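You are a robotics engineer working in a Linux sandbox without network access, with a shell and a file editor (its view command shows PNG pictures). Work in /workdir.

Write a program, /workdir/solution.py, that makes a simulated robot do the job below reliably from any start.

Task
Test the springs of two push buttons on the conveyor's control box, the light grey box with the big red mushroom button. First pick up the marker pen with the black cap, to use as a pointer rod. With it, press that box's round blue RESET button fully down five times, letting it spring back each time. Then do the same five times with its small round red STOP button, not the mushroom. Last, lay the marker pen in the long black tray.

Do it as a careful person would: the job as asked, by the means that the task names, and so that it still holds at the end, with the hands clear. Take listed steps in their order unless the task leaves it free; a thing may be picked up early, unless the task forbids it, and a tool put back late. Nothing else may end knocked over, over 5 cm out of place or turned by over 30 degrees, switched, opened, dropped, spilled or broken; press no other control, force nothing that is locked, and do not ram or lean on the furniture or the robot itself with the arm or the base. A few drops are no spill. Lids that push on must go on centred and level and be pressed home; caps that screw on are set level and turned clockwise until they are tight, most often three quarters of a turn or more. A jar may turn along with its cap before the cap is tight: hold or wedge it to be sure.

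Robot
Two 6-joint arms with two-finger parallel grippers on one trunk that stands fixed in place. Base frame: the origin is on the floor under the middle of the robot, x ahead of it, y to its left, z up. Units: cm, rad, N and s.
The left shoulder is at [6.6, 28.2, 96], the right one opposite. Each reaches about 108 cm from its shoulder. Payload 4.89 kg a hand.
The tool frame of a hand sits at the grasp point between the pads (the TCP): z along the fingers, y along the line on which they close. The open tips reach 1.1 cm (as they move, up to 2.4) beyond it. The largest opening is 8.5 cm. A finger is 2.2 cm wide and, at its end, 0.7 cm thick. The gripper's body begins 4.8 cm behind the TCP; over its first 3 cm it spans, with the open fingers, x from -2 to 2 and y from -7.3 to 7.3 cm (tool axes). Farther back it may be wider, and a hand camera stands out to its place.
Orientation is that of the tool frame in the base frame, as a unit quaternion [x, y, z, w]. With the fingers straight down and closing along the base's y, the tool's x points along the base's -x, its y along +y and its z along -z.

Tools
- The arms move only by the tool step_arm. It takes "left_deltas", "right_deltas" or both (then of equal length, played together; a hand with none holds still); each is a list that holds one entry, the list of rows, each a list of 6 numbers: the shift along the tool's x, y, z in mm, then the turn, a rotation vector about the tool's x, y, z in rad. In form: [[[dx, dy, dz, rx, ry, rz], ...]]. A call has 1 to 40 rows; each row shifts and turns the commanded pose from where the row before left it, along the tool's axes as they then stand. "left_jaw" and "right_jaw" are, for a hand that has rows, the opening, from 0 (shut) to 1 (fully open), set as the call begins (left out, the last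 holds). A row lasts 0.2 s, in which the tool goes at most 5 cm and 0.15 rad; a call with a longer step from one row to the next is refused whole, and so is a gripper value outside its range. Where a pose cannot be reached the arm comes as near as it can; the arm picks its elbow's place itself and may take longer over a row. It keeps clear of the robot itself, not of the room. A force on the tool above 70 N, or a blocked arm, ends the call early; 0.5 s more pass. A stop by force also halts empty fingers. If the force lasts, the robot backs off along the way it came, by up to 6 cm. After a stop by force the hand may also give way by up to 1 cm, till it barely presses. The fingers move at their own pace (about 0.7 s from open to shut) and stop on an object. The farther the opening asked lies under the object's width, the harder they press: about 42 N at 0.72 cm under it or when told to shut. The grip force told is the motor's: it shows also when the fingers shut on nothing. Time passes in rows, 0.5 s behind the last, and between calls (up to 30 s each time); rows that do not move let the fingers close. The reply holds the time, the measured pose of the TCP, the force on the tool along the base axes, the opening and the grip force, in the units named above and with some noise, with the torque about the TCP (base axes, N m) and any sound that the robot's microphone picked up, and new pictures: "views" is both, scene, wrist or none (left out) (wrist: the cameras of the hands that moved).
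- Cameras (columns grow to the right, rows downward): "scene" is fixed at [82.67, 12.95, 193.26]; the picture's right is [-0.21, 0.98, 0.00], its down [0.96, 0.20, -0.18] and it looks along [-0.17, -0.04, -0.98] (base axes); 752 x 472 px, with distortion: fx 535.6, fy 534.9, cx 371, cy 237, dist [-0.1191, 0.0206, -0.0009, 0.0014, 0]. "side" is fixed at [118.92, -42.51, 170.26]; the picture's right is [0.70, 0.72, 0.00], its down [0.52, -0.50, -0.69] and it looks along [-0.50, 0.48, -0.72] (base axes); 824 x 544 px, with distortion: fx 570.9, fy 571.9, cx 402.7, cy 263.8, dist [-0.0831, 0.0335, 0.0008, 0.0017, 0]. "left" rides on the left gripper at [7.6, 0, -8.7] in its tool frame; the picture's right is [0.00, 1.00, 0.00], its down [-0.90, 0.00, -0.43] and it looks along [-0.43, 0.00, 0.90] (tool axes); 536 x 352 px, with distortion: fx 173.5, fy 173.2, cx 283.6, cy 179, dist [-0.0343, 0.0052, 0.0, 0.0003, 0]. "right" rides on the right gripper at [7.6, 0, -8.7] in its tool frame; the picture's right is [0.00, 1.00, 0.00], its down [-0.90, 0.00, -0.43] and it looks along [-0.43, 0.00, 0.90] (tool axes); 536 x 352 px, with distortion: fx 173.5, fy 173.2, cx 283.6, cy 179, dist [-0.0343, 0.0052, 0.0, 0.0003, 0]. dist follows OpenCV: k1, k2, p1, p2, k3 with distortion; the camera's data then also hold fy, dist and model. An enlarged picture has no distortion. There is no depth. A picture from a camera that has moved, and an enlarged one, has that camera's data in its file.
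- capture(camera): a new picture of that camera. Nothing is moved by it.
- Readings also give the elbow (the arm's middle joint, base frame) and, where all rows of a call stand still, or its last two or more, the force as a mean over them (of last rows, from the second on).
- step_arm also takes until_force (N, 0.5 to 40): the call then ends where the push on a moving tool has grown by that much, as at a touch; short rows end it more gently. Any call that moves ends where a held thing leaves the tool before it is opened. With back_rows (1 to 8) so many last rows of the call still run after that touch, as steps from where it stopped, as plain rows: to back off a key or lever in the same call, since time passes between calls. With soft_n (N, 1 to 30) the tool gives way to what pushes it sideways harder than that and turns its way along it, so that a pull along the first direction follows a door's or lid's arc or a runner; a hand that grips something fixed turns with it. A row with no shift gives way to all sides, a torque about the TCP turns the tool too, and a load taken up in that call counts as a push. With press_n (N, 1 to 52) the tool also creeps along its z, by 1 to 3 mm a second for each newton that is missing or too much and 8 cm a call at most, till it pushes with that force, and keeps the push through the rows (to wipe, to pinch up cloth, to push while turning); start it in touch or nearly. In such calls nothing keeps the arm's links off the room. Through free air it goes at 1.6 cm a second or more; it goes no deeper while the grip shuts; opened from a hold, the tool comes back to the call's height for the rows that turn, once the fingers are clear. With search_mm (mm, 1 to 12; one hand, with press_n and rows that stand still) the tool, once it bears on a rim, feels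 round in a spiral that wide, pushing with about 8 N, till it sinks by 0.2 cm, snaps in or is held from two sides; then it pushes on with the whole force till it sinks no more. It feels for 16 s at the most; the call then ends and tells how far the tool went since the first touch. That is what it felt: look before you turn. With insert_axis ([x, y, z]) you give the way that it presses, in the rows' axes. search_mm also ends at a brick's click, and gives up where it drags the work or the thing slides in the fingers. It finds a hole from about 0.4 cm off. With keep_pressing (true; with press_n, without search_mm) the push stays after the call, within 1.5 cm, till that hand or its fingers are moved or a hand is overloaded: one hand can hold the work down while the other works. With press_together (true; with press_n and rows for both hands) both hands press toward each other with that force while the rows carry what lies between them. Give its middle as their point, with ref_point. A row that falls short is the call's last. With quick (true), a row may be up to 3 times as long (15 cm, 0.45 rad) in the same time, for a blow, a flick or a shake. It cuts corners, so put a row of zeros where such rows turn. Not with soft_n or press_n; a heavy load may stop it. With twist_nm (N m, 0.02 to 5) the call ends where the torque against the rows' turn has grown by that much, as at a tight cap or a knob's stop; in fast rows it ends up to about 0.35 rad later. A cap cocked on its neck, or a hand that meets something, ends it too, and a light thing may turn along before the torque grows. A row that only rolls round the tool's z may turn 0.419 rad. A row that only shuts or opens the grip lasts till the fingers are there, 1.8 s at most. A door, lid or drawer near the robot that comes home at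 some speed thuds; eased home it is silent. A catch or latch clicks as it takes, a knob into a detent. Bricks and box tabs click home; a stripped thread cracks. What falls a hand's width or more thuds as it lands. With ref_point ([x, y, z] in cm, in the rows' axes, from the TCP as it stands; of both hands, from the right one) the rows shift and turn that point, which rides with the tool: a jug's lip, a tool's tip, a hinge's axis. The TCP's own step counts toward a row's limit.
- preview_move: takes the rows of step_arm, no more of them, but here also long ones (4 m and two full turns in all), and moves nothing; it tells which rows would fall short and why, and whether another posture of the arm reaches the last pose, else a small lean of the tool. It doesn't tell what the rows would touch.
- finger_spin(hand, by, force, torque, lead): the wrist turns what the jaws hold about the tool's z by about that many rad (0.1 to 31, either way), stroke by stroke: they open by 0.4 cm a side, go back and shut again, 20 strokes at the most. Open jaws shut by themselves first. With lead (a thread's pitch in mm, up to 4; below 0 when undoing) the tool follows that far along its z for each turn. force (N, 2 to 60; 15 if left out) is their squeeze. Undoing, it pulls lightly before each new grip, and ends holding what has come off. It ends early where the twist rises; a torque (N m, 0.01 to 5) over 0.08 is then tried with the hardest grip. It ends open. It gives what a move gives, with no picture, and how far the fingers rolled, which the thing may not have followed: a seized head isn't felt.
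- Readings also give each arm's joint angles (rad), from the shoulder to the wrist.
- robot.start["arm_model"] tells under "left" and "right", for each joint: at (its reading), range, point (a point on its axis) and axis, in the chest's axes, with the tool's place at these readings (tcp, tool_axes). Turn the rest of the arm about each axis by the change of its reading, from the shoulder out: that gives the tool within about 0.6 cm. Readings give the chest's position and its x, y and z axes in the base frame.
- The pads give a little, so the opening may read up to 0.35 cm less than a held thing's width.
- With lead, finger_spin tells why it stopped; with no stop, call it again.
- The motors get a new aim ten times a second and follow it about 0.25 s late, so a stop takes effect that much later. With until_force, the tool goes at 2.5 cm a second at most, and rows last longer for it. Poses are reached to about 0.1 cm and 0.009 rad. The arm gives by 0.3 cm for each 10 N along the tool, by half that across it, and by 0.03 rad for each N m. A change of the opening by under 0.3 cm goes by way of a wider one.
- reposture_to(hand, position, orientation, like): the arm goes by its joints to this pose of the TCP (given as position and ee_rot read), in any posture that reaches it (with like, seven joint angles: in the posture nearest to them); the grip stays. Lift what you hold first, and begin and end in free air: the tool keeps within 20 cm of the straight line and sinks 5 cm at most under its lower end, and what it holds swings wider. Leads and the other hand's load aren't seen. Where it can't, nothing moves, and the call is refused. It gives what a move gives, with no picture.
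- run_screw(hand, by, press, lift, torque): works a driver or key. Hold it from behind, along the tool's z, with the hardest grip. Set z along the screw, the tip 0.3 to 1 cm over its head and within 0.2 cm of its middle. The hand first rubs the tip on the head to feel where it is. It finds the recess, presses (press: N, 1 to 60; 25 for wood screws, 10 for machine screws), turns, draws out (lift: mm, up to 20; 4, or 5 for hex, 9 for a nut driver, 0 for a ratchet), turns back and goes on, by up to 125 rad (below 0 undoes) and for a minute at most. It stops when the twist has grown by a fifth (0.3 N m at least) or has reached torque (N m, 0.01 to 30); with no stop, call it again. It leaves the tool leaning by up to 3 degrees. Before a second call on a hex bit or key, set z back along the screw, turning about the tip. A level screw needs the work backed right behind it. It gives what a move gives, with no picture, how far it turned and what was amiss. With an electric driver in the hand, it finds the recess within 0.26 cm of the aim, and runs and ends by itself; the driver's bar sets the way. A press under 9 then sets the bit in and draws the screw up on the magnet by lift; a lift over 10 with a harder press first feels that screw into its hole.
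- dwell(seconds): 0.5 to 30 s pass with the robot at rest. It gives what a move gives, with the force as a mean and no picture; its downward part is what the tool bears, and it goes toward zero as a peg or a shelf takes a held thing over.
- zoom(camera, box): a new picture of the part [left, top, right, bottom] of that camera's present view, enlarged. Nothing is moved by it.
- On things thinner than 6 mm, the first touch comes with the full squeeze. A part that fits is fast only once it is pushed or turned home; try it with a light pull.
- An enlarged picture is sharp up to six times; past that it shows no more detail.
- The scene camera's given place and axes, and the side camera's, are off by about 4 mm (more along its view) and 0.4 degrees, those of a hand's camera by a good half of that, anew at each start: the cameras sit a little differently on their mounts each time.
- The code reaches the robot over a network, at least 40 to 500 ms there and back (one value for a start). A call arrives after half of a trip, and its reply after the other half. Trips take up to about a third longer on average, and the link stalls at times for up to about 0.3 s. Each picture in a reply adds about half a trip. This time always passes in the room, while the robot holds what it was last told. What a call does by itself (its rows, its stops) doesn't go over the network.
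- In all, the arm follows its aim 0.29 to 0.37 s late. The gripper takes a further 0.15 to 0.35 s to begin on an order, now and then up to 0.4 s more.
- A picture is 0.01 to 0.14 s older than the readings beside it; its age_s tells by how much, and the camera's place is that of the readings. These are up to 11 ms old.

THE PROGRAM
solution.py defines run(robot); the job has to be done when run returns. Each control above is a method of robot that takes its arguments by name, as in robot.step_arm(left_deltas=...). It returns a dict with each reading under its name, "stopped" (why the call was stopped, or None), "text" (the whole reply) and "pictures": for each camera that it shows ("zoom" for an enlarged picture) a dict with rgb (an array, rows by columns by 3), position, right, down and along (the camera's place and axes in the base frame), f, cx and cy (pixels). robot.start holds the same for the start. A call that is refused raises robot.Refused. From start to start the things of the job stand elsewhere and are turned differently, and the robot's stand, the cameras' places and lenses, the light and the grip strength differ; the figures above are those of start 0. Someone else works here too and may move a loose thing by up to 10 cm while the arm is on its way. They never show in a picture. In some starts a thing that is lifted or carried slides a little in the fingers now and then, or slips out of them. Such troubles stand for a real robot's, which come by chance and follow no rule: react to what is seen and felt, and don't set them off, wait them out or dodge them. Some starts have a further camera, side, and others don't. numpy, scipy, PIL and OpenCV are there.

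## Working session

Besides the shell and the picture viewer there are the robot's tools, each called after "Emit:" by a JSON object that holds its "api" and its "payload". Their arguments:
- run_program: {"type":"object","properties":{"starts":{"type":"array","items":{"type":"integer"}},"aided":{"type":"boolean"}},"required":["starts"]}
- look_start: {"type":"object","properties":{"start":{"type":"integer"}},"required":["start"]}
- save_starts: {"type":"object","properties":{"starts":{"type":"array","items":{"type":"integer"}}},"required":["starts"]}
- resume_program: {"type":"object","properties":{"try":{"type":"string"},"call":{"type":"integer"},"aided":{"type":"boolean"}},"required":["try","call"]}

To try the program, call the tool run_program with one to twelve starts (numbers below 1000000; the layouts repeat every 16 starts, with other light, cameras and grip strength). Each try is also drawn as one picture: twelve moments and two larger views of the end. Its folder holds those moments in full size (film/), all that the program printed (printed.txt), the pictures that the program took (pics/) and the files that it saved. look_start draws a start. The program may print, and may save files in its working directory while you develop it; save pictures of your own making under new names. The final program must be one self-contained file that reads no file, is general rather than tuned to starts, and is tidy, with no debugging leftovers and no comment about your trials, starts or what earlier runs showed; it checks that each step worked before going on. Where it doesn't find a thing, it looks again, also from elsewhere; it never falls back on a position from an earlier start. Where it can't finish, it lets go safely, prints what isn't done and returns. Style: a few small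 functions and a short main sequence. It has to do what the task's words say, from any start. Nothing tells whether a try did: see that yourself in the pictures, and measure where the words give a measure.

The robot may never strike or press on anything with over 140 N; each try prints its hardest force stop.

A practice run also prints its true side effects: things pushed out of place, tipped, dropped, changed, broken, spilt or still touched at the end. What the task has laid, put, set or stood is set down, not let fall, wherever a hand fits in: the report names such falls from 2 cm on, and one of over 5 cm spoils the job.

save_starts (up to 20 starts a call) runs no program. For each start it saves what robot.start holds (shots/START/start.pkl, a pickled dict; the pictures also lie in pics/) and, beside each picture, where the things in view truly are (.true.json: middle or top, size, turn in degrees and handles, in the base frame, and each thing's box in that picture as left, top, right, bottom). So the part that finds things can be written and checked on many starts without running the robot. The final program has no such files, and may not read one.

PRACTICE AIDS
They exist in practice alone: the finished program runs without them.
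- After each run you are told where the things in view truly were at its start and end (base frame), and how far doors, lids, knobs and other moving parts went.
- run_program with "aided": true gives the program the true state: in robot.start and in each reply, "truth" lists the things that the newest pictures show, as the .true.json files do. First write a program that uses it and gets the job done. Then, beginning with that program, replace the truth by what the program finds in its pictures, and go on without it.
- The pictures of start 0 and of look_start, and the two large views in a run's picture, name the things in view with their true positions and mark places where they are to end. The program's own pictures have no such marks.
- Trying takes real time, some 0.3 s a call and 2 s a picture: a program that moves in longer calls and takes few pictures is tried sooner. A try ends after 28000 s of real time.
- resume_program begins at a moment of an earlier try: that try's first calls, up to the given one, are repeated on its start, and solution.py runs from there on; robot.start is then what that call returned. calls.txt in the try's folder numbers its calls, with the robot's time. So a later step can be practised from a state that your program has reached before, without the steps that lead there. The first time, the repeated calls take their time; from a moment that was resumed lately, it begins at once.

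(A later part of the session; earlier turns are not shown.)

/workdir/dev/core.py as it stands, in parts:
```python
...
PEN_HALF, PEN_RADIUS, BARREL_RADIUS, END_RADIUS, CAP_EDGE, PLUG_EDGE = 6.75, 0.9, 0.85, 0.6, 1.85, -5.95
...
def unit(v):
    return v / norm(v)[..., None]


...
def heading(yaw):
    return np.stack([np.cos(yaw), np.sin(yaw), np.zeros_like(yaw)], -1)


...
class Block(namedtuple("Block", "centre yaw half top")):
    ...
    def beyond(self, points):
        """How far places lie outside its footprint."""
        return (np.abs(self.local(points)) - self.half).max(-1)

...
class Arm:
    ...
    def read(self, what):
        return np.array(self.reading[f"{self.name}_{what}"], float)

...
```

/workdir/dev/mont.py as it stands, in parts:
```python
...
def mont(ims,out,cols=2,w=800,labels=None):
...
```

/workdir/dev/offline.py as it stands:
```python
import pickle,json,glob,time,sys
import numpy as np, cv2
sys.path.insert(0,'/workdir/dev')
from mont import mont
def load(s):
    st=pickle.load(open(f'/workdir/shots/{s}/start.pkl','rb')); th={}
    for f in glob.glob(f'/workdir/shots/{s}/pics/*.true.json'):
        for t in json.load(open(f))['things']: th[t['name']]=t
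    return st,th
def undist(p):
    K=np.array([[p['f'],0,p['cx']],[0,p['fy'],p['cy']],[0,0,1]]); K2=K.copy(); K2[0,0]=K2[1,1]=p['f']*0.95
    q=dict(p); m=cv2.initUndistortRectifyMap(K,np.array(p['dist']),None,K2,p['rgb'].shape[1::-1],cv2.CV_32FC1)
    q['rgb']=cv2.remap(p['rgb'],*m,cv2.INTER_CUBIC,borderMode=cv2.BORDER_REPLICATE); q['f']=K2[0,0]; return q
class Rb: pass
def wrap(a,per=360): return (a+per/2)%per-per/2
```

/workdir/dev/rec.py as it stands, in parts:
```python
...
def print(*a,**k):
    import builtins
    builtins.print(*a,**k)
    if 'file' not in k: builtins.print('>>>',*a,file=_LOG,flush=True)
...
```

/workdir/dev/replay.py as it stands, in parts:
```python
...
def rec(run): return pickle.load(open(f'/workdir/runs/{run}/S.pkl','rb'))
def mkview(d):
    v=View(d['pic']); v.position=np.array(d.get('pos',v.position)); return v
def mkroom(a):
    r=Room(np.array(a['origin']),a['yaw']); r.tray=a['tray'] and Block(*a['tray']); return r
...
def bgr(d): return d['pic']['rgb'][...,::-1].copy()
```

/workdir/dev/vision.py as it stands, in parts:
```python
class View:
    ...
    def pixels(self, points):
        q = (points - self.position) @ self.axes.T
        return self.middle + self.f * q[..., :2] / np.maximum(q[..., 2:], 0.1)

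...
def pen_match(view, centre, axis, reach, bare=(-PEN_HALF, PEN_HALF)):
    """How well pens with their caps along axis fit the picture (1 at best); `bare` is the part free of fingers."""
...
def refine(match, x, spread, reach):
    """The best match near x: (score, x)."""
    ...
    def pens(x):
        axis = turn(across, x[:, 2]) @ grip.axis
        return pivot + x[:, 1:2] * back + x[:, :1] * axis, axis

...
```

```bash
cd /workdir; cat dev/vision.py; cat dev/replay.py; cat dev/sumlog.py
```

```text
class View:
    """An undistorted picture in which places of the room can be looked up."""

    def __init__(self, picture):
        self.position = np.array(picture["position"], float)
        self.axes = np.array([picture[k] for k in ("right", "down", "along")])
        self.f, self.middle = picture["f"], np.array([picture["cx"], picture["cy"]])
        rgb = picture["rgb"].astype(np.float32) + 8
        grey = rgb.mean(-1)
        cool = np.maximum(2 * rgb[..., 2] - rgb[..., 0], 0.7 * grey)  # lifts the bluish belt off the tray
        self.layers = {"grey": grey / np.percentile(grey, 90), "cool": cool / np.percentile(cool, 90)}
        for i, tint in enumerate(("red", "green", "blue")):
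            self.layers[tint] = np.clip(np.log(rgb[..., i] / np.delete(rgb, i, -1).max(-1)), 0, 0.5)

    def compare(self, earlier):
        """Adds the layer that shows where something has changed since an earlier view of the same."""
        change = cv2.blur(np.abs(self.layers["grey"] - earlier.layers["grey"]), (5, 5))
        self.layers["change"] = cv2.dilate(change, np.ones((31, 31)))
        return self

    def pixels(self, points):
        q = (points - self.position) @ self.axes.T
        return self.middle + self.f * q[..., :2] / np.maximum(q[..., 2:], 0.1)

    def sample(self, layer, points):
        """The layer's values at these places; NaN where they are out of sight."""
        return ndimage.map_coordinates(self.layers[layer], np.moveaxis(self.pixels(points), -1, 0)[::-1], order=1, cval=np.nan)

    def without(self, balls=((), ()), blocks=()):
        """This view with all that lies behind the balls and blocks left out."""
        rows, columns = self.layers["grey"].shape
        pixels = np.stack(np.meshgrid(np.arange(1.5, columns, 4), np.arange(1.5, rows, 4)), -1)
        rays = unit(np.dstack([(pixels - self.middle) / self.f, np.ones(pixels.shape[:2])]) @ self.axes)
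        hit = np.zeros(rays.shape[:2], bool)
        for centre, radius in zip(*balls):
            offset = centre - self.position
            if norm(offset) > radius + 0.5:
                hit |= rays @ offset > np.sqrt(offset @ offset - (radius + 0.4) ** 2)
        for block in blocks:
            hit |= block.hit(self.position, rays)
        hidden = cv2.resize(hit.astype(np.uint8), (columns, rows)) > 0
        view = copy.copy(self)
        view.layers = {name: np.where(hidden, np.nan, layer) for name, layer in self.layers.items()}
        return view


def seen_mean(values):
    """Mean along the last axis of what is in sight; 0 if nothing is."""
    return np.nansum(values, -1) / np.maximum(np.isfinite(values).sum(-1), 1)


def contrast(bright, dark, full):
    return np.tanh((bright - dark) / (bright + dark) / full)


def outline(view, layer, points, normals, height, reach):
    """The layer's values just inside and just outside the silhouette of an upright wall."""
    far = dot(normals, points - view.position) > 0
    edge = points + height * far[..., None] * UP
    return view.sample(layer, edge - reach * normals), view.sample(layer, edge + reach * normals)


def box_match(view, x, reach):
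    """How well control boxes at x, y, table height, yaw fit the picture (1 at best)."""
    R = turn(UP, x[:, 3])
    normals = heading(np.linspace(0, 2 * np.pi, 16, endpoint=False) + x[:, 3:])
    steps = []
    for tint, name in (("red", "STOP"), ("blue", "RESET"), ("green", "START")):
        foot = x[:, :3] + R @ BUTTONS[name] - BUTTON_HEIGHT * UP
        inside, outside = outline(view, tint, foot[:, None] + BUTTON_RADIUS * normals, normals, BUTTON_HEIGHT, reach)
        steps.append(2 * np.nan_to_num(inside - outside).mean(-1))
    mushroom = np.nan_to_num(view.sample("red", x[:, :3] + R @ MUSHROOM), nan=0.25)
    return (np.mean(steps, 0) + np.min(steps, 0)) / 2 - 2 * np.maximum(0.3 - mushroom, 0)


def tray_match(view, x, reach):
    """How well trays at x, y, z, yaw fit the picture (1 at best)."""
    rim = np.array([(a, s, 0, s) for a in np.linspace(-0.88, 0.88, 10) for s in (-1, 1)]
                   + [(s, a, s, 0) for a in np.linspace(-0.75, 0.75, 6) for s in (-1, 1)])
    axes = np.swapaxes(turn(UP, x[:, 3]), 1, 2)[:, :2]
    points, normals = x[:, None, :3] + rim[:, :2] * TRAY_OUTER @ axes, rim[:, 2:] @ axes

    def grey(inward, height):
        return view.sample("grey", points - inward * normals + height * UP)

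    inside, outside = outline(view, "cool", points, normals, TRAY_RIM, reach)
    floor = grey(2.2, TRAY_FLOOR)
    fit = 0.6 * contrast(outside, inside, 0.2) - 3 * np.maximum(inside - 0.6, 0)
    if reach < 0.8:
        wall = np.minimum(grey(0.65, 1.4), grey(0, 1.4))
        fit += 0.4 * np.nan_to_num(contrast(np.minimum(grey(0.2, TRAY_RIM), floor), wall, 0.1))
    uneven = np.clip(np.abs(np.log(floor[:, 2:] / floor[:, :-2])) - 0.08, 0, 0.5)
    return (np.nansum(fit, -1) / (0.6 * np.isfinite(fit).sum(-1) + 0.4 * len(rim))
            - 2 * seen_mean(np.clip(floor - 0.6, 0, 0.25)) - seen_mean(uneven))


def pen_match(view, centre, axis, reach, bare=(-PEN_HALF, PEN_HALF)):
    """How well pens with their caps along axis fit the picture (1 at best); `bare` is the part free of fingers."""
    side = unit(np.cross(axis, centre - view.position))
    axes = np.stack([axis, side, np.cross(axis, side)], 1)

    def grey(along, across, radius=0.0):
        s, t = np.broadcast_arrays(np.array(along, float)[:, None], np.array(across, float))
        places = np.stack([s, t, np.sqrt(np.maximum(radius**2 - t**2, 0))], -1).reshape(-1, 3)
        return view.sample("grey", centre[:, None] + places @ axes).reshape(len(centre), *s.shape)

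    def edge(at, toward, radius, full):
        pair = grey([at + toward * reach, at - toward * reach], np.linspace(-0.6, 0.6, 5) * radius, radius)
        return seen_mean(contrast(pair[:, 0], pair[:, 1], full))

    def flanks(along, radius):
        pairs = grey(along, [-radius - reach, -radius + reach, radius + reach, radius - reach])
        return seen_mean(np.swapaxes(contrast(pairs[..., ::2], pairs[..., 1::2], 0.3), 1, 2))

    barrel, cap = (s[(s > bare[0]) & (s < bare[1])] for s in (np.linspace(PLUG_EDGE + 0.7, CAP_EDGE - 0.7, 8),
                                                              np.linspace(CAP_EDGE + 0.7, PEN_HALF - 1, 7)))
    white, black = (np.sort(grey(s, [-0.4, 0, 0.4], PEN_RADIUS)) for s in (barrel, cap))
    stains = seen_mean(np.clip(0.7 - white[..., 1], 0, 0.3)) + seen_mean(np.clip(black[..., 1] - 0.45, 0, 0.3))
    stains += seen_mean(np.clip(np.abs(np.diff(black[..., 1])) - 0.05, 0, 0.2))
    sides = flanks(cap, PEN_RADIUS).sum(-1) + np.abs(flanks(barrel, BARREL_RADIUS)).sum(-1)
    bands = edge(CAP_EDGE, -1, PEN_RADIUS, 0.6) + (bare[0] < PLUG_EDGE) * edge(PLUG_EDGE, 1, BARREL_RADIUS, 0.6)
    ends = sum(edge(end * PEN_HALF, end, END_RADIUS, 0.3) for end in (-1, 1) if end * PEN_HALF in bare)
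    return (2 * bands + sides + ends) / 10 - 3 * stains


def refine(match, x, spread, reach):
    """The best match near x: (score, x)."""
    random, mixing = np.random.default_rng(0), np.diag(spread)
    for _ in range(12):
        trials = np.vstack([x, x + random.normal(size=(400, len(x))) @ mixing])
        elite = trials[np.argsort(-match(trials, reach))[:30]]
        x = elite[:8].mean(0)
        mixing = np.linalg.cholesky(1.3 * np.cov(elite.T) + 0.15 * mixing.T @ mixing + 1e-12 * np.eye(len(x))).T
    return match(x[None], reach)[0], x


def search(match, trials, spread, reaches):
    """Lets the best trials climb, judging edges over ever shorter reaches: (score, x) of the winner."""
    def scores(x, reach):
        return np.concatenate([match(part, reach) for part in np.array_split(x, len(x) // 3000 + 1)])

    if not len(trials):
        return -np.inf, None
    random, spread = np.random.default_rng(0), np.array(spread)
    x = trials[np.argsort(-scores(trials, reaches[0]))[:300]]
    for shrink, reach in zip(np.geomspace(1, 0.3, 6), np.geomspace(*reaches, 6)):
        steps = np.pad(random.normal(size=(len(x), 30, len(spread))), ((0, 0), (1, 0), (0, 0)))
        family = x[:, None] + steps * spread * shrink
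        score = scores(np.concatenate(family), reach).reshape(len(x), -1)
        x = family[np.arange(len(x)), score.argmax(1)][np.argsort(-score.max(1))[:int(0.6 * len(x)) + 1]]
    return refine(match, x[0], 0.5 * spread, reaches[1])


def with_yaws(places, degrees):
    return np.column_stack([np.repeat(places, len(degrees), 0), np.tile(np.radians(degrees), len(places))])


def see_box(view, near=None):
    """The room as placed by the control box: (score, Room)."""
    if near:
        places = near.origin + np.stack(grid(*[np.arange(-3, 3.1, 0.5)] * 3), -1)
    else:
        places = np.stack(grid(np.arange(40, 120, 0.6), np.arange(-60, 60, 0.6), np.arange(68, 93, 4.0)), -1)
    places = places[view.sample("red", places + BUTTON_TOP * UP) > 0.25]
    score, x = search(partial(box_match, view), with_yaws(places, np.arange(-45, 46, 9)), [0.3, 0.3, 1, 0.05], (0.7, 0.2 if near else 0.35))
    return score, x is not None and Room(x[:3], x[3])


def see_tray(view, room, near=None):
    """The tray, on the table or on top of the conveyor: (score, Block). It takes clear signs to put it elsewhere than `near`."""
    def match(seen, x, reach):
        moved = norm(x[:, :3] - near.centre) + 12 * np.abs(x[:, 3] - near.yaw) if near else 0
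        return tray_match(seen, x, reach) - 0.12 * np.tanh((moved / 2.5) ** 2)

    found, conveyor = [], room.blocks()["conveyor"]
    yaws = np.degrees(near.yaw) + np.arange(-30, 31, 7.5) if near else np.arange(0, 180, 7.5)
    for level, seen in ((0, view.without(blocks=room.blocks().values())), (CONVEYOR_TOP, view)):
        places = room.point(np.stack(grid(np.arange(-34, 44, 1.5), np.arange(-62, 26, 1.5), [level]), -1))
        keep = conveyor.beyond(places) < 2 if level else conveyor.beyond(places) > -6
        if near:
            keep &= norm(places - near.centre) < 12
        places = places[keep & ~(seen.sample("cool", places) > 0.8)]
        found.append(search(partial(match, seen), with_yaws(places, yaws), [0.6, 0.6, 0, 0.05], (1, 0.3)))
    score, x = max(found, key=lambda f: f[0])
    return score, x is not None and Block(x[:3], x[3], TRAY_OUTER, TRAY_RIM)


def see_pen(view, room, near=None):
    """The pen where it lies: (score, Pen). A close view of a pen `near` a known place also gives its height and slope."""
    def axis(x):
        return heading(x[..., 3]) * np.cos(x[..., 4:]) + UP * np.sin(x[..., 4:])

    def match(seen, x, reach):
        aloft = np.abs(x[:, 2] - room.surface(x[:, :3]) - PEN_RADIUS)
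        black_on_black = 0.22 * (room.tray.beyond(x[:, :3]) < -1)
        return pen_match(seen, x[:, :3], axis(x), reach) + black_on_black - 0.06 * np.tanh(aloft) - 0.3 * np.abs(x[:, 4])

    places = room.point(np.stack(grid(np.arange(-38, 40, 0.6), np.arange(-70, 45, 0.6), [0]), -1))
    places[:, 2] = room.surface(places) + PEN_RADIUS
    away = norm((places - near.centre)[:, :2]) if near else 0
    raised = places[:, 2] > room.table + 2
    arrived = away < 3 if near else view.sample("change", places) > 0.25  # printed labels look much like pens
    spread = [0.3, 0.3, 0.6, 0.05, 0.06] if near else [0.3, 0.3, 0, 0.05, 0]
    found = []
    for keep, seen in ((~raised & (away < 13), view.without(blocks=room.blocks().values())), (raised & arrived, view)):
        trials = with_yaws(places[keep & (seen.sample("grey", places) > 0.5)], np.arange(0, 360, 7.5))
        trials = np.pad(trials[seen.sample("grey", trials[:, :3] + 4 * heading(trials[:, 3])) < 0.5], ((0, 0), (0, 1)))
        found.append(search(partial(match, seen), trials, spread, (0.5, 0.15 if near else 0.3)))
    score, x = max(found, key=lambda f: f[0])
    return score, x is not None and Pen(x[:3], axis(x))


def see_grip(view, pose, grip):
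    """How the pen now sits in the fingers: (score, Grip)."""
    (p, R), across = pose, np.array([0.0, 1.0, 0.0])
    back = np.cross(across, grip.axis)
    slide = (grip.centre - PINCH) @ grip.axis
    pivot = grip.centre - slide * grip.axis

    def pens(x):
        axis = turn(across, x[:, 2]) @ grip.axis
        return pivot + x[:, 1:2] * back + x[:, :1] * axis, axis

    def match(x, reach):
        centre, axis = pens(x)
        centre, axis = centre + x[:, 3:4] * across, unit(axis + x[:, 4:] * across)
        fit = pen_match(view, p + centre @ R.T, grip.end * axis @ R.T, reach, sorted([grip.end * 2.3, grip.end * PEN_HALF]))
        return fit - 0.01 * np.sum(((x - [slide, 0, 0, 0, 0]) / [2.0, 0.2, 0.15, 0.3, 0.02]) ** 2, axis=1)

    trials = np.stack(grid(slide + np.arange(-4, 4, 0.2), [0], np.arange(-0.4, 0.41, 0.1), [-0.2, 0, 0.2], [0]), -1)
    score, x = search(match, trials, [0.15, 0.1, 0.04, 0.1, 0.01], (0.3, 0.1))
    centre, axis = pens(x[None])
    return score, Grip(centre[0], axis[0], grip.end)
exec(open('/workdir/dev/offline.py').read())
for f in ('core','plan','vision','job'): exec(open(f'/workdir/dev/{f}.py').read())
def rec(run): return pickle.load(open(f'/workdir/runs/{run}/S.pkl','rb'))
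def mkview(d):
    v=View(d['pic']); v.position=np.array(d.get('pos',v.position)); return v
def mkroom(a):
    r=Room(np.array(a['origin']),a['yaw']); r.tray=a['tray'] and Block(*a['tray']); return r
def draw_tray(im,v,b,col):
    P=b.centre+np.array([[1,1,0],[1,-1,0],[-1,-1,0],[-1,1,0]])*[*TRAY_OUTER,0]@turn(UP,b.yaw).T+TRAY_RIM*UP
    cv2.polylines(im,[v.pixels(P).round().astype(np.int32)],True,col,1,cv2.LINE_AA)
def true_tray(t): return Block(np.array(t['top'])-[0,0,.4],np.radians(t['yaw']),TRAY_OUTER,TRAY_RIM)
def bgr(d): return d['pic']['rgb'][...,::-1].copy()
import sys,re,glob
for run in sys.argv[1:]:
  for d in sorted(glob.glob(f'/workdir/runs/{run}_start*'),key=lambda p:int(p.split('start')[-1])):
    L=open(d+'/log.txt').read().splitlines()
    sc=lambda k:[float(l.split()[3]) for l in L if l.startswith('#') and l.split()[1]==k]
    g=[l for l in L if 'see_grip' in l]
    sl=[float(re.search(r'slide (\S+)',l)[1]) for l in g]; ln=[float(re.search(r'lean (\S+)',l)[1]) for l in g]
    pr=[l for l in L if 'press_n' in l]
    print(d.split('/')[-1],'box',sc('see_box'),'tray',sc('see_tray'),'pen',sc('see_pen'),f"grip {min(sc('see_grip') or [0])} slide {min(sl or [0])}..{max(sl or [0])} lean {min(ln or [0])}..{max(ln or [0])}",g and g[0].split()[2],g and g[0][-13:-7],'presses',len(pr),'clicks',sum('click' in l for l in pr))
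    for i,l in enumerate(L):
        if l.startswith('>>>') and 'Done' not in l: print('     ',L[i-1][:170]); print('     ',l[:120])
```

```bash
cd /workdir; cat runs/013_start15/log.txt | cut -c1-260 | tail -50; grep press_n runs/013_start12/log.txt | head -12 | cut -c1-260
```

```text
#3 see_box scene 0.81 err [-0.63, -0.62, 0.61] yaw 0.1 at [83.37, 10.38, 80.61] (1.2s)
#5 see_box left 0.91 err [-0.17, 0.05, 0.13] yaw 0.4 at [83.83, 11.05, 80.13] (4.4s)
#7 see_tray scene 0.57 err [-0.3, 0.12, 0.13] -1.1 at [90.6, -19.2, 80.1] 156 (4.2s)
#8 see_pen scene 0.67 err [-0.24, 0.22, 0.13] 1.4 pitch 0.0 true [57.7, -16.5, 80.9] 61.0 0 at [57.5, -16.3, 81.0] [0.46, 0.89, 0.0] (3.8s)
  #9 t=42.9 left 30 {'left_jaw': 0.47058823529411764} p=[56.96, -16.95, 89.47] F=[-0.4, 0.1, 0.5] w=4.04   [57.7, -16.5, 80.9] 
#10 see_pen left 0.73 err [-0.3, -0.0, 0.13] 0.9 pitch 0.0 true [57.7, -16.5, 80.9] 61.0 0 at [57.4, -16.5, 81.0] [0.47, 0.88, 0.0] (3.9s)
  #12 t=53.1 left 27 {'until_force': 4} p=[56.9, -17.35, 82.42] F=[-1.1, -0.3, 1.2] w=4.04  stopped in row 27 (left hand): the force on the tool changed [57.7, -16.5, 80.9] 
  #14 t=56.3 left 4 {'left_jaw': 0.0} p=[56.9, -17.35, 82.6] F=[0.2, -0.8, -0.2] w=1.65   [57.5, -16.4, 80.9] 
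#15 see_grip left 0.35 err along -0.13 back -0.02 y -0.09 tilt est 3.2 true 5 yaw 62.0 | slide 0.26 lean 36.8 end 1 (1.1s)
#18 see_grip left 0.40 err along -0.07 back -0.06 y -0.15 tilt est 88.7 true 93 yaw 7.0 | slide 0.36 lean 38.1 end 1 (1.3s)
#20 see_grip left 0.41 err along -0.01 back -0.16 y -0.10 tilt est 89.7 true 92 yaw 8.0 | slide 0.36 lean 38.3 end 1 (0.8s)
  #21 t=71.9 left 5 {'press_n': 9} p=[89.17, 11.07, 94.82] F=[0.3, -0.5, 6.8] w=1.65 click  [90.9, 11.2, 93.8] [0.4, -0.0]
#24 see_grip left 0.41 err along -0.06 back -0.20 y -0.14 tilt est 89.6 true 92 yaw 12.0 | slide 0.33 lean 37.8 end 1 (1.1s)
  #25 t=77.4 left 5 {'press_n': 9} p=[89.14, 11.16, 94.84] F=[-0.3, -0.7, 5.1] w=1.65 click  [90.9, 11.3, 93.8] [0.4, -0.0]
#29 see_grip left 0.38 err along 0.01 back -0.27 y -0.13 tilt est 88.7 true 92 yaw 11.0 | slide 0.40 lean 36.8 end 1 (0.8s)
  #30 t=83.9 left 5 {'press_n': 9} p=[89.05, 11.09, 94.83] F=[-0.1, 0.0, 7.3] w=1.65 click  [90.8, 11.2, 93.8] [0.4, -0.0]
#34 see_grip left 0.41 err along 0.02 back -0.34 y -0.18 tilt est 89.2 true 93 yaw 0.0 | slide 0.39 lean 36.0 end 1 (0.9s)
  #35 t=90.4 left 5 {'press_n': 9} p=[88.95, 11.1, 94.77] F=[-0.9, 0.9, 5.8] w=1.65 click  [90.7, 11.3, 93.8] [0.4, -0.0]
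#38 see_grip left 0.39 err along -0.13 back -0.29 y -0.16 tilt est 87.5 true 93 yaw -1.0 | slide 0.24 lean 34.2 end 1 (0.6s)
#40 see_grip left 0.41 err along -0.02 back -0.33 y -0.17 tilt est 87.2 true 96 yaw 2.0 | slide 0.40 lean 36.9 end 1 (0.9s)
  #41 t=98.1 left 5 {'press_n': 9} p=[88.99, 11.08, 94.69] F=[-0.3, 1.5, 6.5] w=1.65 click  [90.8, 11.2, 93.8] [0.4, -0.0]
#46 see_grip left 0.39 err along 0.06 back -0.22 y -0.16 tilt est 81.7 true 93 yaw 4.0 | slide 0.37 lean 28.1 end 1 (0.7s)
#50 see_grip left 0.39 err along -0.01 back -0.18 y -0.17 tilt est 89.1 true 101 yaw 1.0 | slide 0.30 lean 27.4 end 1 (0.9s)
  #51 t=111.3 left 5 {'press_n': 9} p=[81.7, 11.02, 94.46] F=[-0.8, 1.8, 5.4] w=1.65 click  [83.6, 11.2, 93.7] [-0.0, 0.4]
#54 see_grip left 0.40 err along -0.11 back -0.11 y -0.18 tilt est 89.8 true 101 yaw 1.0 | slide 0.29 lean 28.3 end 1 (0.8s)
  #55 t=116.8 left 5 {'press_n': 9} p=[81.66, 11.01, 94.48] F=[-1.1, 0.2, 6.4] w=1.65 click  [83.6, 11.2, 93.7] [-0.0, 0.4]
#59 see_grip left 0.39 err along -0.01 back -0.28 y -0.19 tilt est 83.8 true 102 yaw 1.0 | slide 0.39 lean 34.3 end 1 (2.1s)
#61 see_grip left 0.42 err along 0.03 back -0.35 y -0.18 tilt est 89.2 true 95 yaw 4.0 | slide 0.39 lean 35.1 end 1 (0.5s)
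  #62 t=125.5 left 5 {'press_n': 9} p=[81.72, 11.09, 94.71] F=[-0.8, 0.3, 5.1] w=1.65 click  [83.5, 11.3, 93.8] [-0.0, 0.4]
#65 see_grip left 0.41 err along 0.02 back -0.33 y -0.16 tilt est 87.8 true 95 yaw 6.0 | slide 0.37 lean 36.7 end 1 (0.8s)
  #66 t=131.0 left 5 {'press_n': 9} p=[81.77, 11.08, 94.7] F=[-0.4, -0.1, 4.6] w=1.65 click  [83.6, 11.3, 93.8] [-0.0, 0.4]
  #67 t=132.8 left 5 {'press_n': 9} p=[81.8, 11.06, 94.69] F=[-1.2, 1.1, 7.8] w=1.65   [83.6, 11.2, 93.8] [-0.0, 0.4]
#71 see_grip left 0.40 err along 0.01 back -0.35 y -0.12 tilt est 89.0 true 93 yaw 5.0 | slide 0.40 lean 35.6 end 1 (0.9s)
  #72 t=139.5 left 5 {'press_n': 9} p=[81.68, 11.02, 94.77] F=[0.2, 0.3, 7.4] w=1.65 click  [83.4, 11.2, 93.8] [-0.0, 0.4]
#77 see_tray left 0.27 err [-0.18, -0.1, 0.13] 0.9 at [90.7, -19.4, 80.1] 158 (2.3s)
  #79 t=159.4 left 31 {'until_force': 3} p=[84.74, -15.86, 83.23] F=[0.4, 0.2, 1.9] w=1.65  stopped in row 26 (left hand): the force on the tool changed [85.1, -16.8, 81.3] 
  #80 t=161.5 left 4 {'left_jaw': 0.32941176470588235} p=[84.74, -15.87, 83.24] F=[-0.3, 0.1, 0.9] w=2.76   [85.1, -16.8, 81.3] 
#83 see_tray scene 0.53 err [-0.26, 0.15, 0.13] -0.8 at [90.6, -19.2, 80.1] 156 (4.3s)
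#84 see_pen scene 0.72 err [-2.03, 3.74, 0.13] 178.4 pitch -0.0 true [85.1, -16.8, 81.3] -60.0 0 at [83.1, -13.1, 81.4] [-0.48, 0.88, -0.0] (4.8s)
  #85 t=190.8 left 32 {'left_jaw': 0.47058823529411764} p=[82.41, -12.34, 89.88] F=[-0.1, 0.5, -0.3] w=3.95   [85.1, -16.8, 81.3] 
#86 see_pen left 0.74 err [-1.99, 3.78, -0.25] 179.6 pitch -3.3 true [85.1, -16.8, 81.3] -60.0 0 at [83.1, -13.0, 81.0] [-0.49, 0.87, -0.06] (1.1s)
  #88 t=199.0 left 27 {'until_force': 4} p=[82.77, -12.22, 82.79] F=[0.8, 0.9, 0.9] w=3.95  stopped in row 23 (left hand): the force on the tool changed [85.1, -16.8, 81.3] 
  #90 t=202.2 left 4 {'left_jaw': 0.0} p=[82.77, -12.24, 83.0] F=[-0.5, -0.9, -0.2] w=1.67   [85.1, -16.8, 81.3] 
#91 see_grip left 0.30 err along -4.43 back 0.40 y -0.21 tilt est 5.5 true 1 yaw -61.0 | slide -0.17 lean 37.9 end -1 (0.5s)
#94 see_tray left 0.21 err [-0.27, 0.13, 0.13] -0.1 at [90.6, -19.2, 80.1] 157 (1.7s)
  #96 t=216.3 left 31 {'until_force': 3} p=[84.87, -16.2, 83.43] F=[-1.1, -0.2, 0.3] w=1.67  stopped in row 22 (left hand): the force on the tool changed [87.2, -20.5, 82.2] 
  #97 t=218.4 left 4 {'left_jaw': 0.32941176470588235} p=[84.87, -16.2, 83.44] F=[-1.2, -0.1, -1.2] w=2.77   [87.2, -20.5, 82.2] 
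#100 see_tray scene 0.55 err [-0.32, 0.08, 0.13] -1.2 at [90.6, -19.2, 80.1] 156 (4.4s)
#101 see_pen scene 0.77 err [0.07, 0.52, -0.77] 6.0 pitch -0.0 true [87.2, -20.5, 82.2] -60.0 8 at [87.3, -20.0, 81.4] [0.59, -0.81, -0.0] (4.2s)
>>> Done.
  #23 t=68.2 right 5 {'press_n': 9} p=[78.82, 20.91, 94.87] F=[-0.2, 0.7, 2.3] w=1.69 click  [80.5, 21.0, 93.9] [0.26, -0.0]
  #24 t=70.0 right 5 {'press_n': 9} p=[78.77, 20.88, 94.7] F=[0.4, -1.1, 8.8] w=1.69   [80.5, 21.0, 93.7] [0.4, -0.0]
  #48 t=139.3 left 5 {'press_n': 9} p=[78.6, 21.02, 94.78] F=[0.4, 0.1, 2.7] w=1.68 click  [80.4, 21.1, 93.8] [0.37, -0.0]
  #49 t=141.1 left 5 {'press_n': 9} p=[78.57, 21.02, 94.73] F=[0.7, 0.0, 10.7] w=1.68   [80.4, 21.1, 93.8] [0.4, -0.0]
  #73 t=206.7 left 5 {'press_n': 9} p=[78.78, 20.92, 94.74] F=[-0.3, 1.2, 4.5] w=1.67 click  [80.6, 21.0, 93.8] [0.4, -0.0]
  #74 t=208.4 left 5 {'press_n': 9} p=[78.76, 20.94, 94.73] F=[-0.1, -0.9, 9.0] w=1.67   [80.6, 21.1, 93.8] [0.4, -0.0]
  #99 t=273.1 left 5 {'press_n': 9} p=[78.69, 20.94, 94.93] F=[-0.6, 0.0, 2.5] w=1.65 click  [80.5, 21.1, 93.8] [0.37, -0.0]
  #100 t=274.8 left 5 {'press_n': 9} p=[78.64, 20.95, 94.87] F=[0.2, -0.3, 8.2] w=1.65   [80.4, 21.1, 93.8] [0.4, -0.0]
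  #124 t=337.4 left 5 {'press_n': 9} p=[78.7, 20.97, 94.67] F=[1.2, 0.4, 2.7] w=1.68 click  [80.5, 21.1, 93.8] [0.37, -0.0]
  #125 t=339.2 left 5 {'press_n': 9} p=[78.63, 20.95, 94.62] F=[0.4, 0.1, 9.2] w=1.68   [80.4, 21.1, 93.8] [0.4, -0.0]
  #130 t=344.8 left 5 {'press_n': 9} p=[78.55, 21.01, 94.64] F=[0.5, 0.4, 2.8] w=1.68 click  [80.4, 21.1, 93.8] [0.4, -0.0]
  #131 t=346.6 left 5 {'press_n': 9} p=[78.55, 20.99, 94.63] F=[-1.2, 1.2, 8.8] w=1.68   [80.4, 21.1, 93.8] [0.4, -0.0]
```

```bash
cd /workdir; grep -v press_n runs/013_start12/log.txt | head -40 | cut -c1-260; cat dev/offline.py dev/mont.py; ls runs/013_start15
```

```text
#3 see_box scene 0.78 err [-0.16, 0.4, 0.27] yaw 0.1 at [73.84, 21.4, 80.27] (1.1s)
#5 see_box left 0.95 err [-0.61, 0.0, 0.25] yaw -0.2 at [73.39, 21.0, 80.25] (1.6s)
#7 see_tray scene 0.58 err [-0.89, 0.16, 0.25] -1.0 at [79.6, -11.0, 80.3] 143 (8.7s)
#8 see_pen scene 0.69 err [-0.25, 0.27, 0.25] 0.4 pitch -0.0 true [50.4, 25.9, 80.9] -40.0 0 at [50.1, 26.2, 81.2] [0.77, -0.64, -0.0] (8.7s)
  #9 t=40.0 right 33 {'right_jaw': 0.47058823529411764} p=[49.54, 26.42, 89.4] F=[0.4, 0.6, 0.6] w=3.99   [50.4, 25.9, 80.9] 
#10 see_pen right 0.74 err [0.16, 0.13, 0.24] -1.2 pitch 0.1 true [50.4, 25.9, 80.9] -40.0 0 at [50.6, 26.0, 81.1] [0.75, -0.66, 0.0] (4.9s)
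  #12 t=49.3 right 27 {'until_force': 4} p=[49.87, 26.69, 82.44] F=[0.0, 0.0, -0.1] w=3.99  stopped in row 27 (right hand): the force on the tool change [50.4, 25.9, 80.9] 
  #14 t=52.4 right 4 {'right_jaw': 0.0} p=[49.82, 26.73, 82.57] F=[-0.2, 0.7, -0.3] w=1.69   [50.5, 26.0, 80.9] 
#15 see_grip right 0.34 err along 0.01 back -0.03 y -0.10 tilt est 2.6 true 0 yaw -41.0 | slide 0.27 lean 37.5 end 1 (0.8s)
#20 see_grip right 0.40 err along 0.30 back -0.05 y -0.11 tilt est 88.4 true 93 yaw 5.0 | slide 0.53 lean 39.1 end 1 (1.0s)
#22 see_grip right 0.41 err along 0.19 back -0.21 y -0.09 tilt est 89.3 true 91 yaw -24.0 | slide 0.50 lean 38.4 end 1 (0.8s)
>>> Trying again: RESET did not go down and come back
  #30 t=85.8 right 34 {'until_force': 3} p=[59.15, 19.69, 82.66] F=[0.3, 0.2, 0.7] w=1.69  stopped in row 27 (right hand): the force on the tool change [59.5, 20.6, 81.0] 
  #31 t=87.7 right 4 {'right_jaw': 0.32941176470588235} p=[59.15, 19.69, 82.66] F=[-0.8, 0.1, 0.0] w=2.75   [59.5, 20.6, 80.9] 
#34 see_tray scene 0.58 err [-0.9, 0.17, 0.25] -0.9 at [79.6, -11.0, 80.3] 143 (7.3s)
#35 see_pen scene 0.72 err [-0.6, 0.25, 0.25] 0.4 pitch 0.0 true [59.5, 20.6, 80.9] 80.0 0 at [58.9, 20.8, 81.2] [0.17, 0.99, 0.0] (4.0s)
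  #36 t=113.4 left 21 {'left_jaw': 0.47058823529411764} p=[58.71, 20.12, 89.67] F=[0.0, 0.1, 0.0] w=4.0   [59.5, 20.6, 80.9] 
#37 see_pen left 0.71 err [-0.17, -0.19, 0.45] 0.2 pitch 0.2 true [59.5, 20.6, 80.9] 80.0 0 at [59.3, 20.4, 81.4] [0.17, 0.99, 0.0] (2.6s)
  #39 t=122.8 left 27 {'until_force': 4} p=[59.18, 19.54, 82.44] F=[-0.4, 0.1, 0.5] w=4.0  stopped in row 27 (left hand): the force on the tool changed [59.5, 20.6, 80.9] 
  #41 t=125.9 left 4 {'left_jaw': 0.0} p=[59.18, 19.55, 82.62] F=[0.1, 0.4, -0.7] w=1.68   [59.5, 20.6, 80.9] 
#42 see_grip left 0.36 err along -0.01 back -0.04 y -0.14 tilt est 3.6 true 1 yaw 80.0 | slide 0.34 lean 36.5 end 1 (0.9s)
#45 see_grip left 0.40 err along 0.11 back -0.08 y -0.21 tilt est 89.8 true 94 yaw -5.0 | slide 0.50 lean 36.4 end 1 (0.8s)
#47 see_grip left 0.41 err along 0.14 back -0.12 y -0.10 tilt est 90.0 true 94 yaw -4.0 | slide 0.49 lean 36.2 end 1 (0.8s)
>>> Trying again: RESET did not go down and come back
  #54 t=155.5 left 34 {'until_force': 3} p=[59.24, 19.87, 82.7] F=[-0.4, -0.9, 0.5] w=1.68  stopped in row 25 (left hand): the force on the tool changed [59.6, 20.8, 80.9] 
  #55 t=157.4 left 4 {'left_jaw': 0.32941176470588235} p=[59.26, 20.02, 82.72] F=[-0.2, 0.0, 0.1] w=2.76   [59.5, 20.9, 80.9] 
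#58 see_tray scene 0.58 err [-0.89, 0.16, 0.25] -1.0 at [79.6, -11.0, 80.3] 143 (4.4s)
#59 see_pen scene 0.72 err [-0.49, 0.23, 0.25] 0.3 pitch -0.0 true [59.5, 20.9, 80.9] 81.0 0 at [59.0, 21.1, 81.2] [0.15, 0.99, -0.0] (3.8s)
  #60 t=180.0 left 20 {'left_jaw': 0.47058823529411764} p=[59.11, 20.3, 89.97] F=[0.0, -0.2, -0.5] w=4.06   [59.5, 20.9, 80.9] 
#61 see_pen left 0.71 err [-0.07, -0.21, 0.41] -0.7 pitch 0.4 true [59.5, 20.9, 80.9] 81.0 0 at [59.4, 20.7, 81.3] [0.17, 0.99, 0.01] (2.2s)
  #63 t=189.6 left 27 {'until_force': 4} p=[59.11, 19.79, 82.43] F=[-0.2, -0.3, 0.4] w=4.03  stopped in row 27 (left hand): the force on the tool changed [59.5, 20.9, 80.9] 
  #65 t=192.6 left 4 {'left_jaw': 0.0} p=[59.09, 19.8, 82.62] F=[-1.3, -0.1, 0.3] w=1.67   [59.4, 20.9, 80.9] 
#66 see_grip left 0.37 err along 0.01 back -0.05 y -0.12 tilt est 3.3 true 2 yaw 81.0 | slide 0.40 lean 37.2 end 1 (0.9s)
#70 see_grip left 0.41 err along 0.02 back -0.04 y -0.07 tilt est 87.8 true 93 yaw -3.0 | slide 0.45 lean 35.2 end 1 (0.5s)
#72 see_grip left 0.41 err along 0.16 back -0.08 y -0.16 tilt est 88.2 true 96 yaw -2.0 | slide 0.56 lean 36.7 end 1 (0.9s)
>>> Trying again: RESET did not go down and come back
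  #79 t=222.8 left 34 {'until_force': 3} p=[59.22, 19.72, 82.7] F=[-0.3, -0.7, 0.2] w=1.67  stopped in row 25 (left hand): the force on the tool changed [59.5, 20.7, 80.9] 
  #80 t=224.7 left 4 {'left_jaw': 0.32941176470588235} p=[59.25, 19.85, 82.75] F=[0.0, 0.4, 0.1] w=2.75   [59.6, 20.8, 80.9] 
#83 see_tray scene 0.58 err [-0.88, 0.16, 0.25] -1.0 at [79.6, -11.0, 80.3] 143 (7.8s)
#84 see_pen scene 0.72 err [-0.55, 0.26, 0.25] 0.7 pitch -0.0 true [59.6, 20.8, 80.9] 80.0 0 at [59.0, 21.1, 81.2] [0.16, 0.99, -0.0] (2.1s)
import pickle,json,glob,time,sys
import numpy as np, cv2
sys.path.insert(0,'/workdir/dev')
from mont import mont
def load(s):
    st=pickle.load(open(f'/workdir/shots/{s}/start.pkl','rb')); th={}
    for f in glob.glob(f'/workdir/shots/{s}/pics/*.true.json'):
        for t in json.load(open(f))['things']: th[t['name']]=t
    return st,th
def undist(p):
    K=np.array([[p['f'],0,p['cx']],[0,p['fy'],p['cy']],[0,0,1]]); K2=K.copy(); K2[0,0]=K2[1,1]=p['f']*0.95
    q=dict(p); m=cv2.initUndistortRectifyMap(K,np.array(p['dist']),None,K2,p['rgb'].shape[1::-1],cv2.CV_32FC1)
    q['rgb']=cv2.remap(p['rgb'],*m,cv2.INTER_CUBIC,borderMode=cv2.BORDER_REPLICATE); q['f']=K2[0,0]; return q
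class Rb: pass
def wrap(a,per=360): return (a+per/2)%per-per/2
import cv2,sys,numpy as np
def mont(ims,out,cols=2,w=800,labels=None):
    t=[]
    for i,im in enumerate(ims):
        if isinstance(im,str): lab=im.split('/')[-1]; im=cv2.imread(im)
        else: lab=''
        if labels: lab=labels[i]
        im=cv2.resize(im,(w,int(im.shape[0]*w/im.shape[1])),interpolation=cv2.INTER_CUBIC if w>im.shape[1] else cv2.INTER_AREA)
        cv2.putText(im,lab,(5,18),0,0.55,(0,0,255),2); t.append(im)
    h=max(x.shape[0] for x in t)
    t=[np.pad(x,((0,h-x.shape[0]),(0,0),(0,0))) for x in t]
    while len(t)%cols: t.append(np.zeros_like(t[0]))
    cv2.imwrite(out,np.vstack([np.hstack(t[i:i+cols]) for i in range(0,len(t),cols)]))
if __name__=='__main__':
    mont(sys.argv[4:],sys.argv[1],int(sys.argv[2]),int(sys.argv[3]))
S.pkl
calls.txt
film
film.png
log.txt
pics
printed.txt
solution.py
```

```bash
cd /workdir; cat > dev/t1.py <<'E'
exec(open('/workdir/dev/replay.py').read())
S=rec('013_start15'); ims=[];lab=[]
for d in S:
    if d['n'] in (84,86,91,101):
        im=bgr(d); v=mkview(d); c=v.pixels(np.array(d['truth']['marker pen']['centre']))
        print(d['n'],im.shape,c)
        if d['cam']=='scene':
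            x,y=c.astype(int); im=im[max(y-70,0):y+70,max(x-100,0):x+100]
        ims.append(im);lab.append(str(d['n']))
mont(ims,'/workdir/dev/o1.png',2,700,lab)
E
python dev/t1.py
```

```text
84 (472, 752, 3) [279.50344224 328.30278398]
86 (351, 536, 3) [271.43412002 110.96355531]
91 (351, 536, 3) [277.71807294 168.87783797]
101 (472, 752, 3) [261.8057918  348.71090121]
```

View /workdir/dev/o1.png

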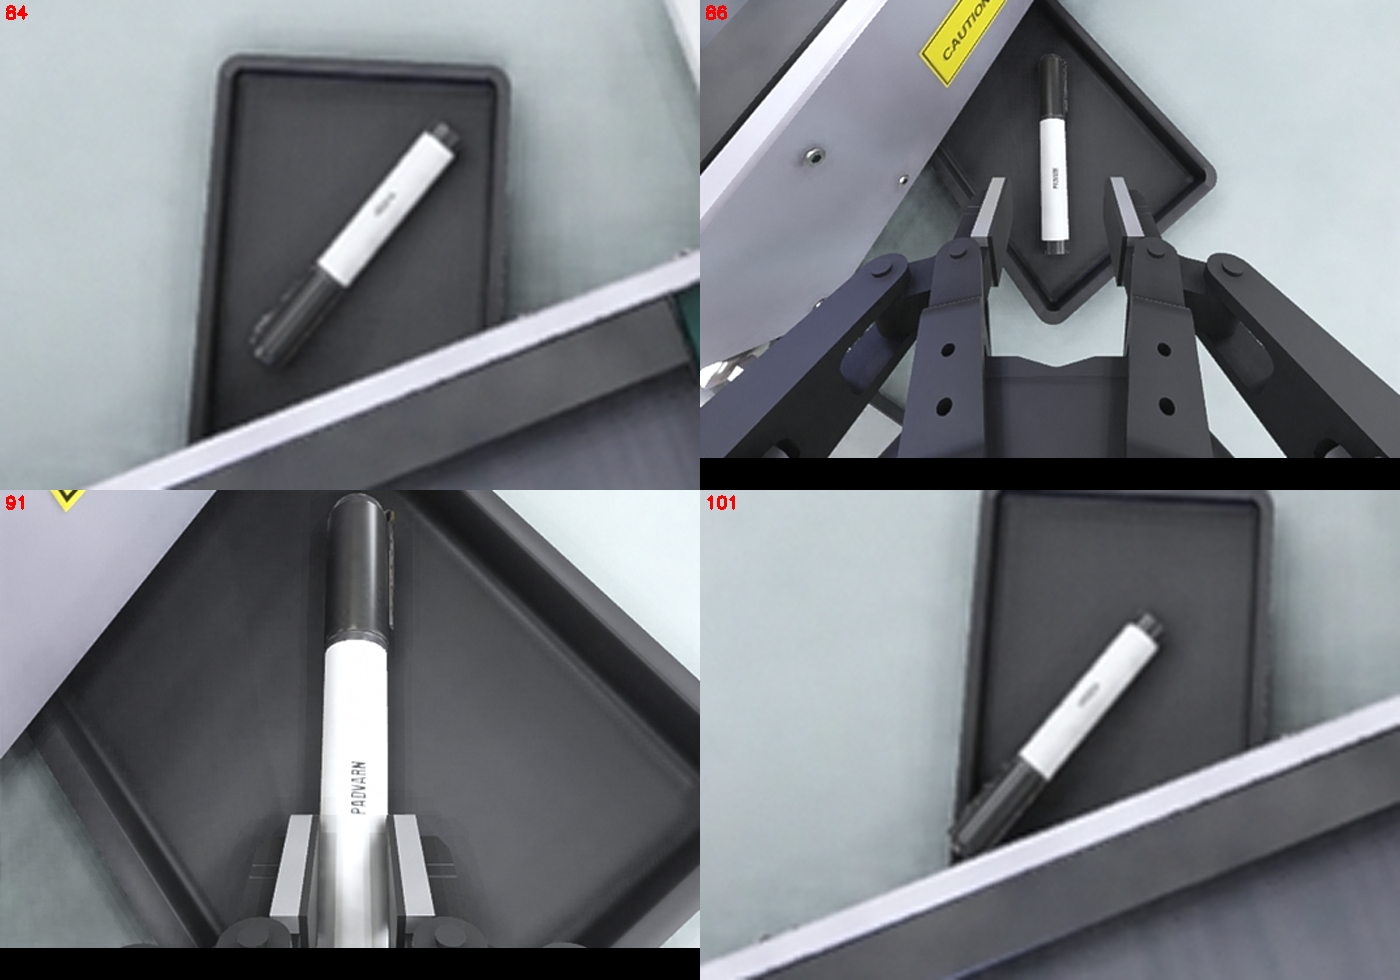

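```bash
cd /workdir; cat > dev/t2.py <<'E'
exec(open('/workdir/dev/replay.py').read())
import os
def truepen(t):
    y=np.radians(t['yaw']); return np.array(t['centre']),y
runs=[os.path.basename(p) for p in sorted(glob.glob('/workdir/runs/01*_start*')) if os.path.exists(p+'/S.pkl')]
D=[]
for r in runs:
    for d in rec(r):
        if d['fn']!='see_pen' or 'marker pen' not in d['truth']: continue
        room=mkroom(d['args'][0]); c,y=truepen(d['truth']['marker pen'])
        D.append((r,d,room,c,y,room.tray.beyond(c)<0))
pickle.dump([(r,d,c,y,i) for r,d,room,c,y,i in D],open('/workdir/dev/pens.pkl','wb'))
ims=[];lab=[]
for r,d,room,c,y,intray in D:
    v=mkview(d); reach=0.15 if d['cam'] in('left','right') else 0.3
    def m(x,reach): return pen_match(v,x[:,:3],heading(x[:,3]),reach)
    s1,x=refine(m,np.append(c,y),[.3,.3,.3*(reach<.2)+1e-3,.03],reach)
    xf=np.append(x[:3]+(CAP_EDGE+PLUG_EDGE)*heading(x[3]),x[3]+np.pi)
    s2,xf=refine(m,xf,[.1,.1,1e-3,.02],reach)
    if intray:
        print(r,d['n'],d['cam'],f'{s1:.2f} {s2:.2f}')
        s,t=np.meshgrid(np.arange(-12,8,.05),np.arange(-2.5,2.5,.05)); a=heading(x[3]); side=unit(np.cross(a,x[:3]-v.position))
        px=v.pixels(x[:3]+s[...,None]*a+t[...,None]*side).astype(np.float32)
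        im=cv2.remap(bgr(d),px[...,0],px[...,1],cv2.INTER_LINEAR); ims.append(np.clip(im*1.8,0,255).astype(np.uint8)); lab.append(r[4:]+' '+str(d['n']))
mont(ims,'/workdir/dev/o1.png',3,480,lab)
E
python dev/t2.py
```

```text
012_start0 83 scene 0.43 0.41
012_start0 84 side 0.60 0.45
012_start1 80 scene 0.33 0.34
012_start1 81 side 0.62 0.43
012_start2 94 scene 0.37 0.45
012_start3 83 scene 0.44 0.39
012_start3 84 side 0.40 0.44
012_start3 86 left 0.00 0.00
012_start3 89 right 0.00 0.00
012_start3 92 left 0.00 0.00
012_start3 95 right 0.00 0.00
012_start3 98 scene 0.44 0.39
012_start3 99 side 0.41 0.44
012_start3 101 left 0.00 0.00
012_start3 104 right 0.00 0.00
012_start3 106 right 0.00 0.00
012_start3 109 left 0.00 0.00
012_start3 112 scene 0.44 0.39
012_start3 113 side 0.42 0.44
012_start3 115 left 0.00 0.00
012_start3 118 right 0.00 0.00
012_start3 121 right 0.00 0.00
012_start3 124 right 0.00 0.00
012_start3 131 scene 0.44 0.39
012_start3 132 side 0.41 0.44
012_start3 134 left 0.00 0.00
012_start3 136 left 0.00 0.00
012_start3 139 right 0.00 0.00
012_start3 142 left 0.00 0.00
012_start3 145 scene 0.44 0.38
012_start3 146 side 0.40 0.44
012_start3 148 left 0.00 0.00
012_start3 151 right 0.00 0.00
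012_start3 153 right 0.00 0.00
012_start3 161 scene 0.44 0.39
012_start3 162 side 0.41 0.44
012_start3 164 left 0.00 0.00
012_start3 166 left 0.00 0.00
012_start3 169 right 0.00 0.00
012_start3 172 left 0.00 0.00
012_start3 175 scene 0.44 0.39
012_start3 176 side 0.42 0.44
012_start3 178 left 0.00 0.00
012_start3 181 scene 0.44 0.39
012_start3 182 side 0.41 0.44
012_start3 184 left 0.00 0.00
012_start3 187 right 0.00 0.00
012_start3 190 left 0.00 0.00
012_start3 193 right 0.00 0.00
012_start4 88 scene 0.60 0.49
012_start5 94 scene 0.54 0.45
013_start10 85 scene 0.49 0.48
013_start11 93 scene 0.50 0.43
013_start13 89 scene 0.49 0.45
013_start14 120 scene 0.44 0.27
013_start15 84 scene 0.44 0.43
013_start15 86 left 0.47 0.51
013_start15 101 scene 0.50 0.45
013_start6 78 scene 0.55 0.47
013_start7 84 scene 0.49 0.39
013_start8 96 scene 0.48 0.42
013_start9 82 scene 0.50 0.45
```

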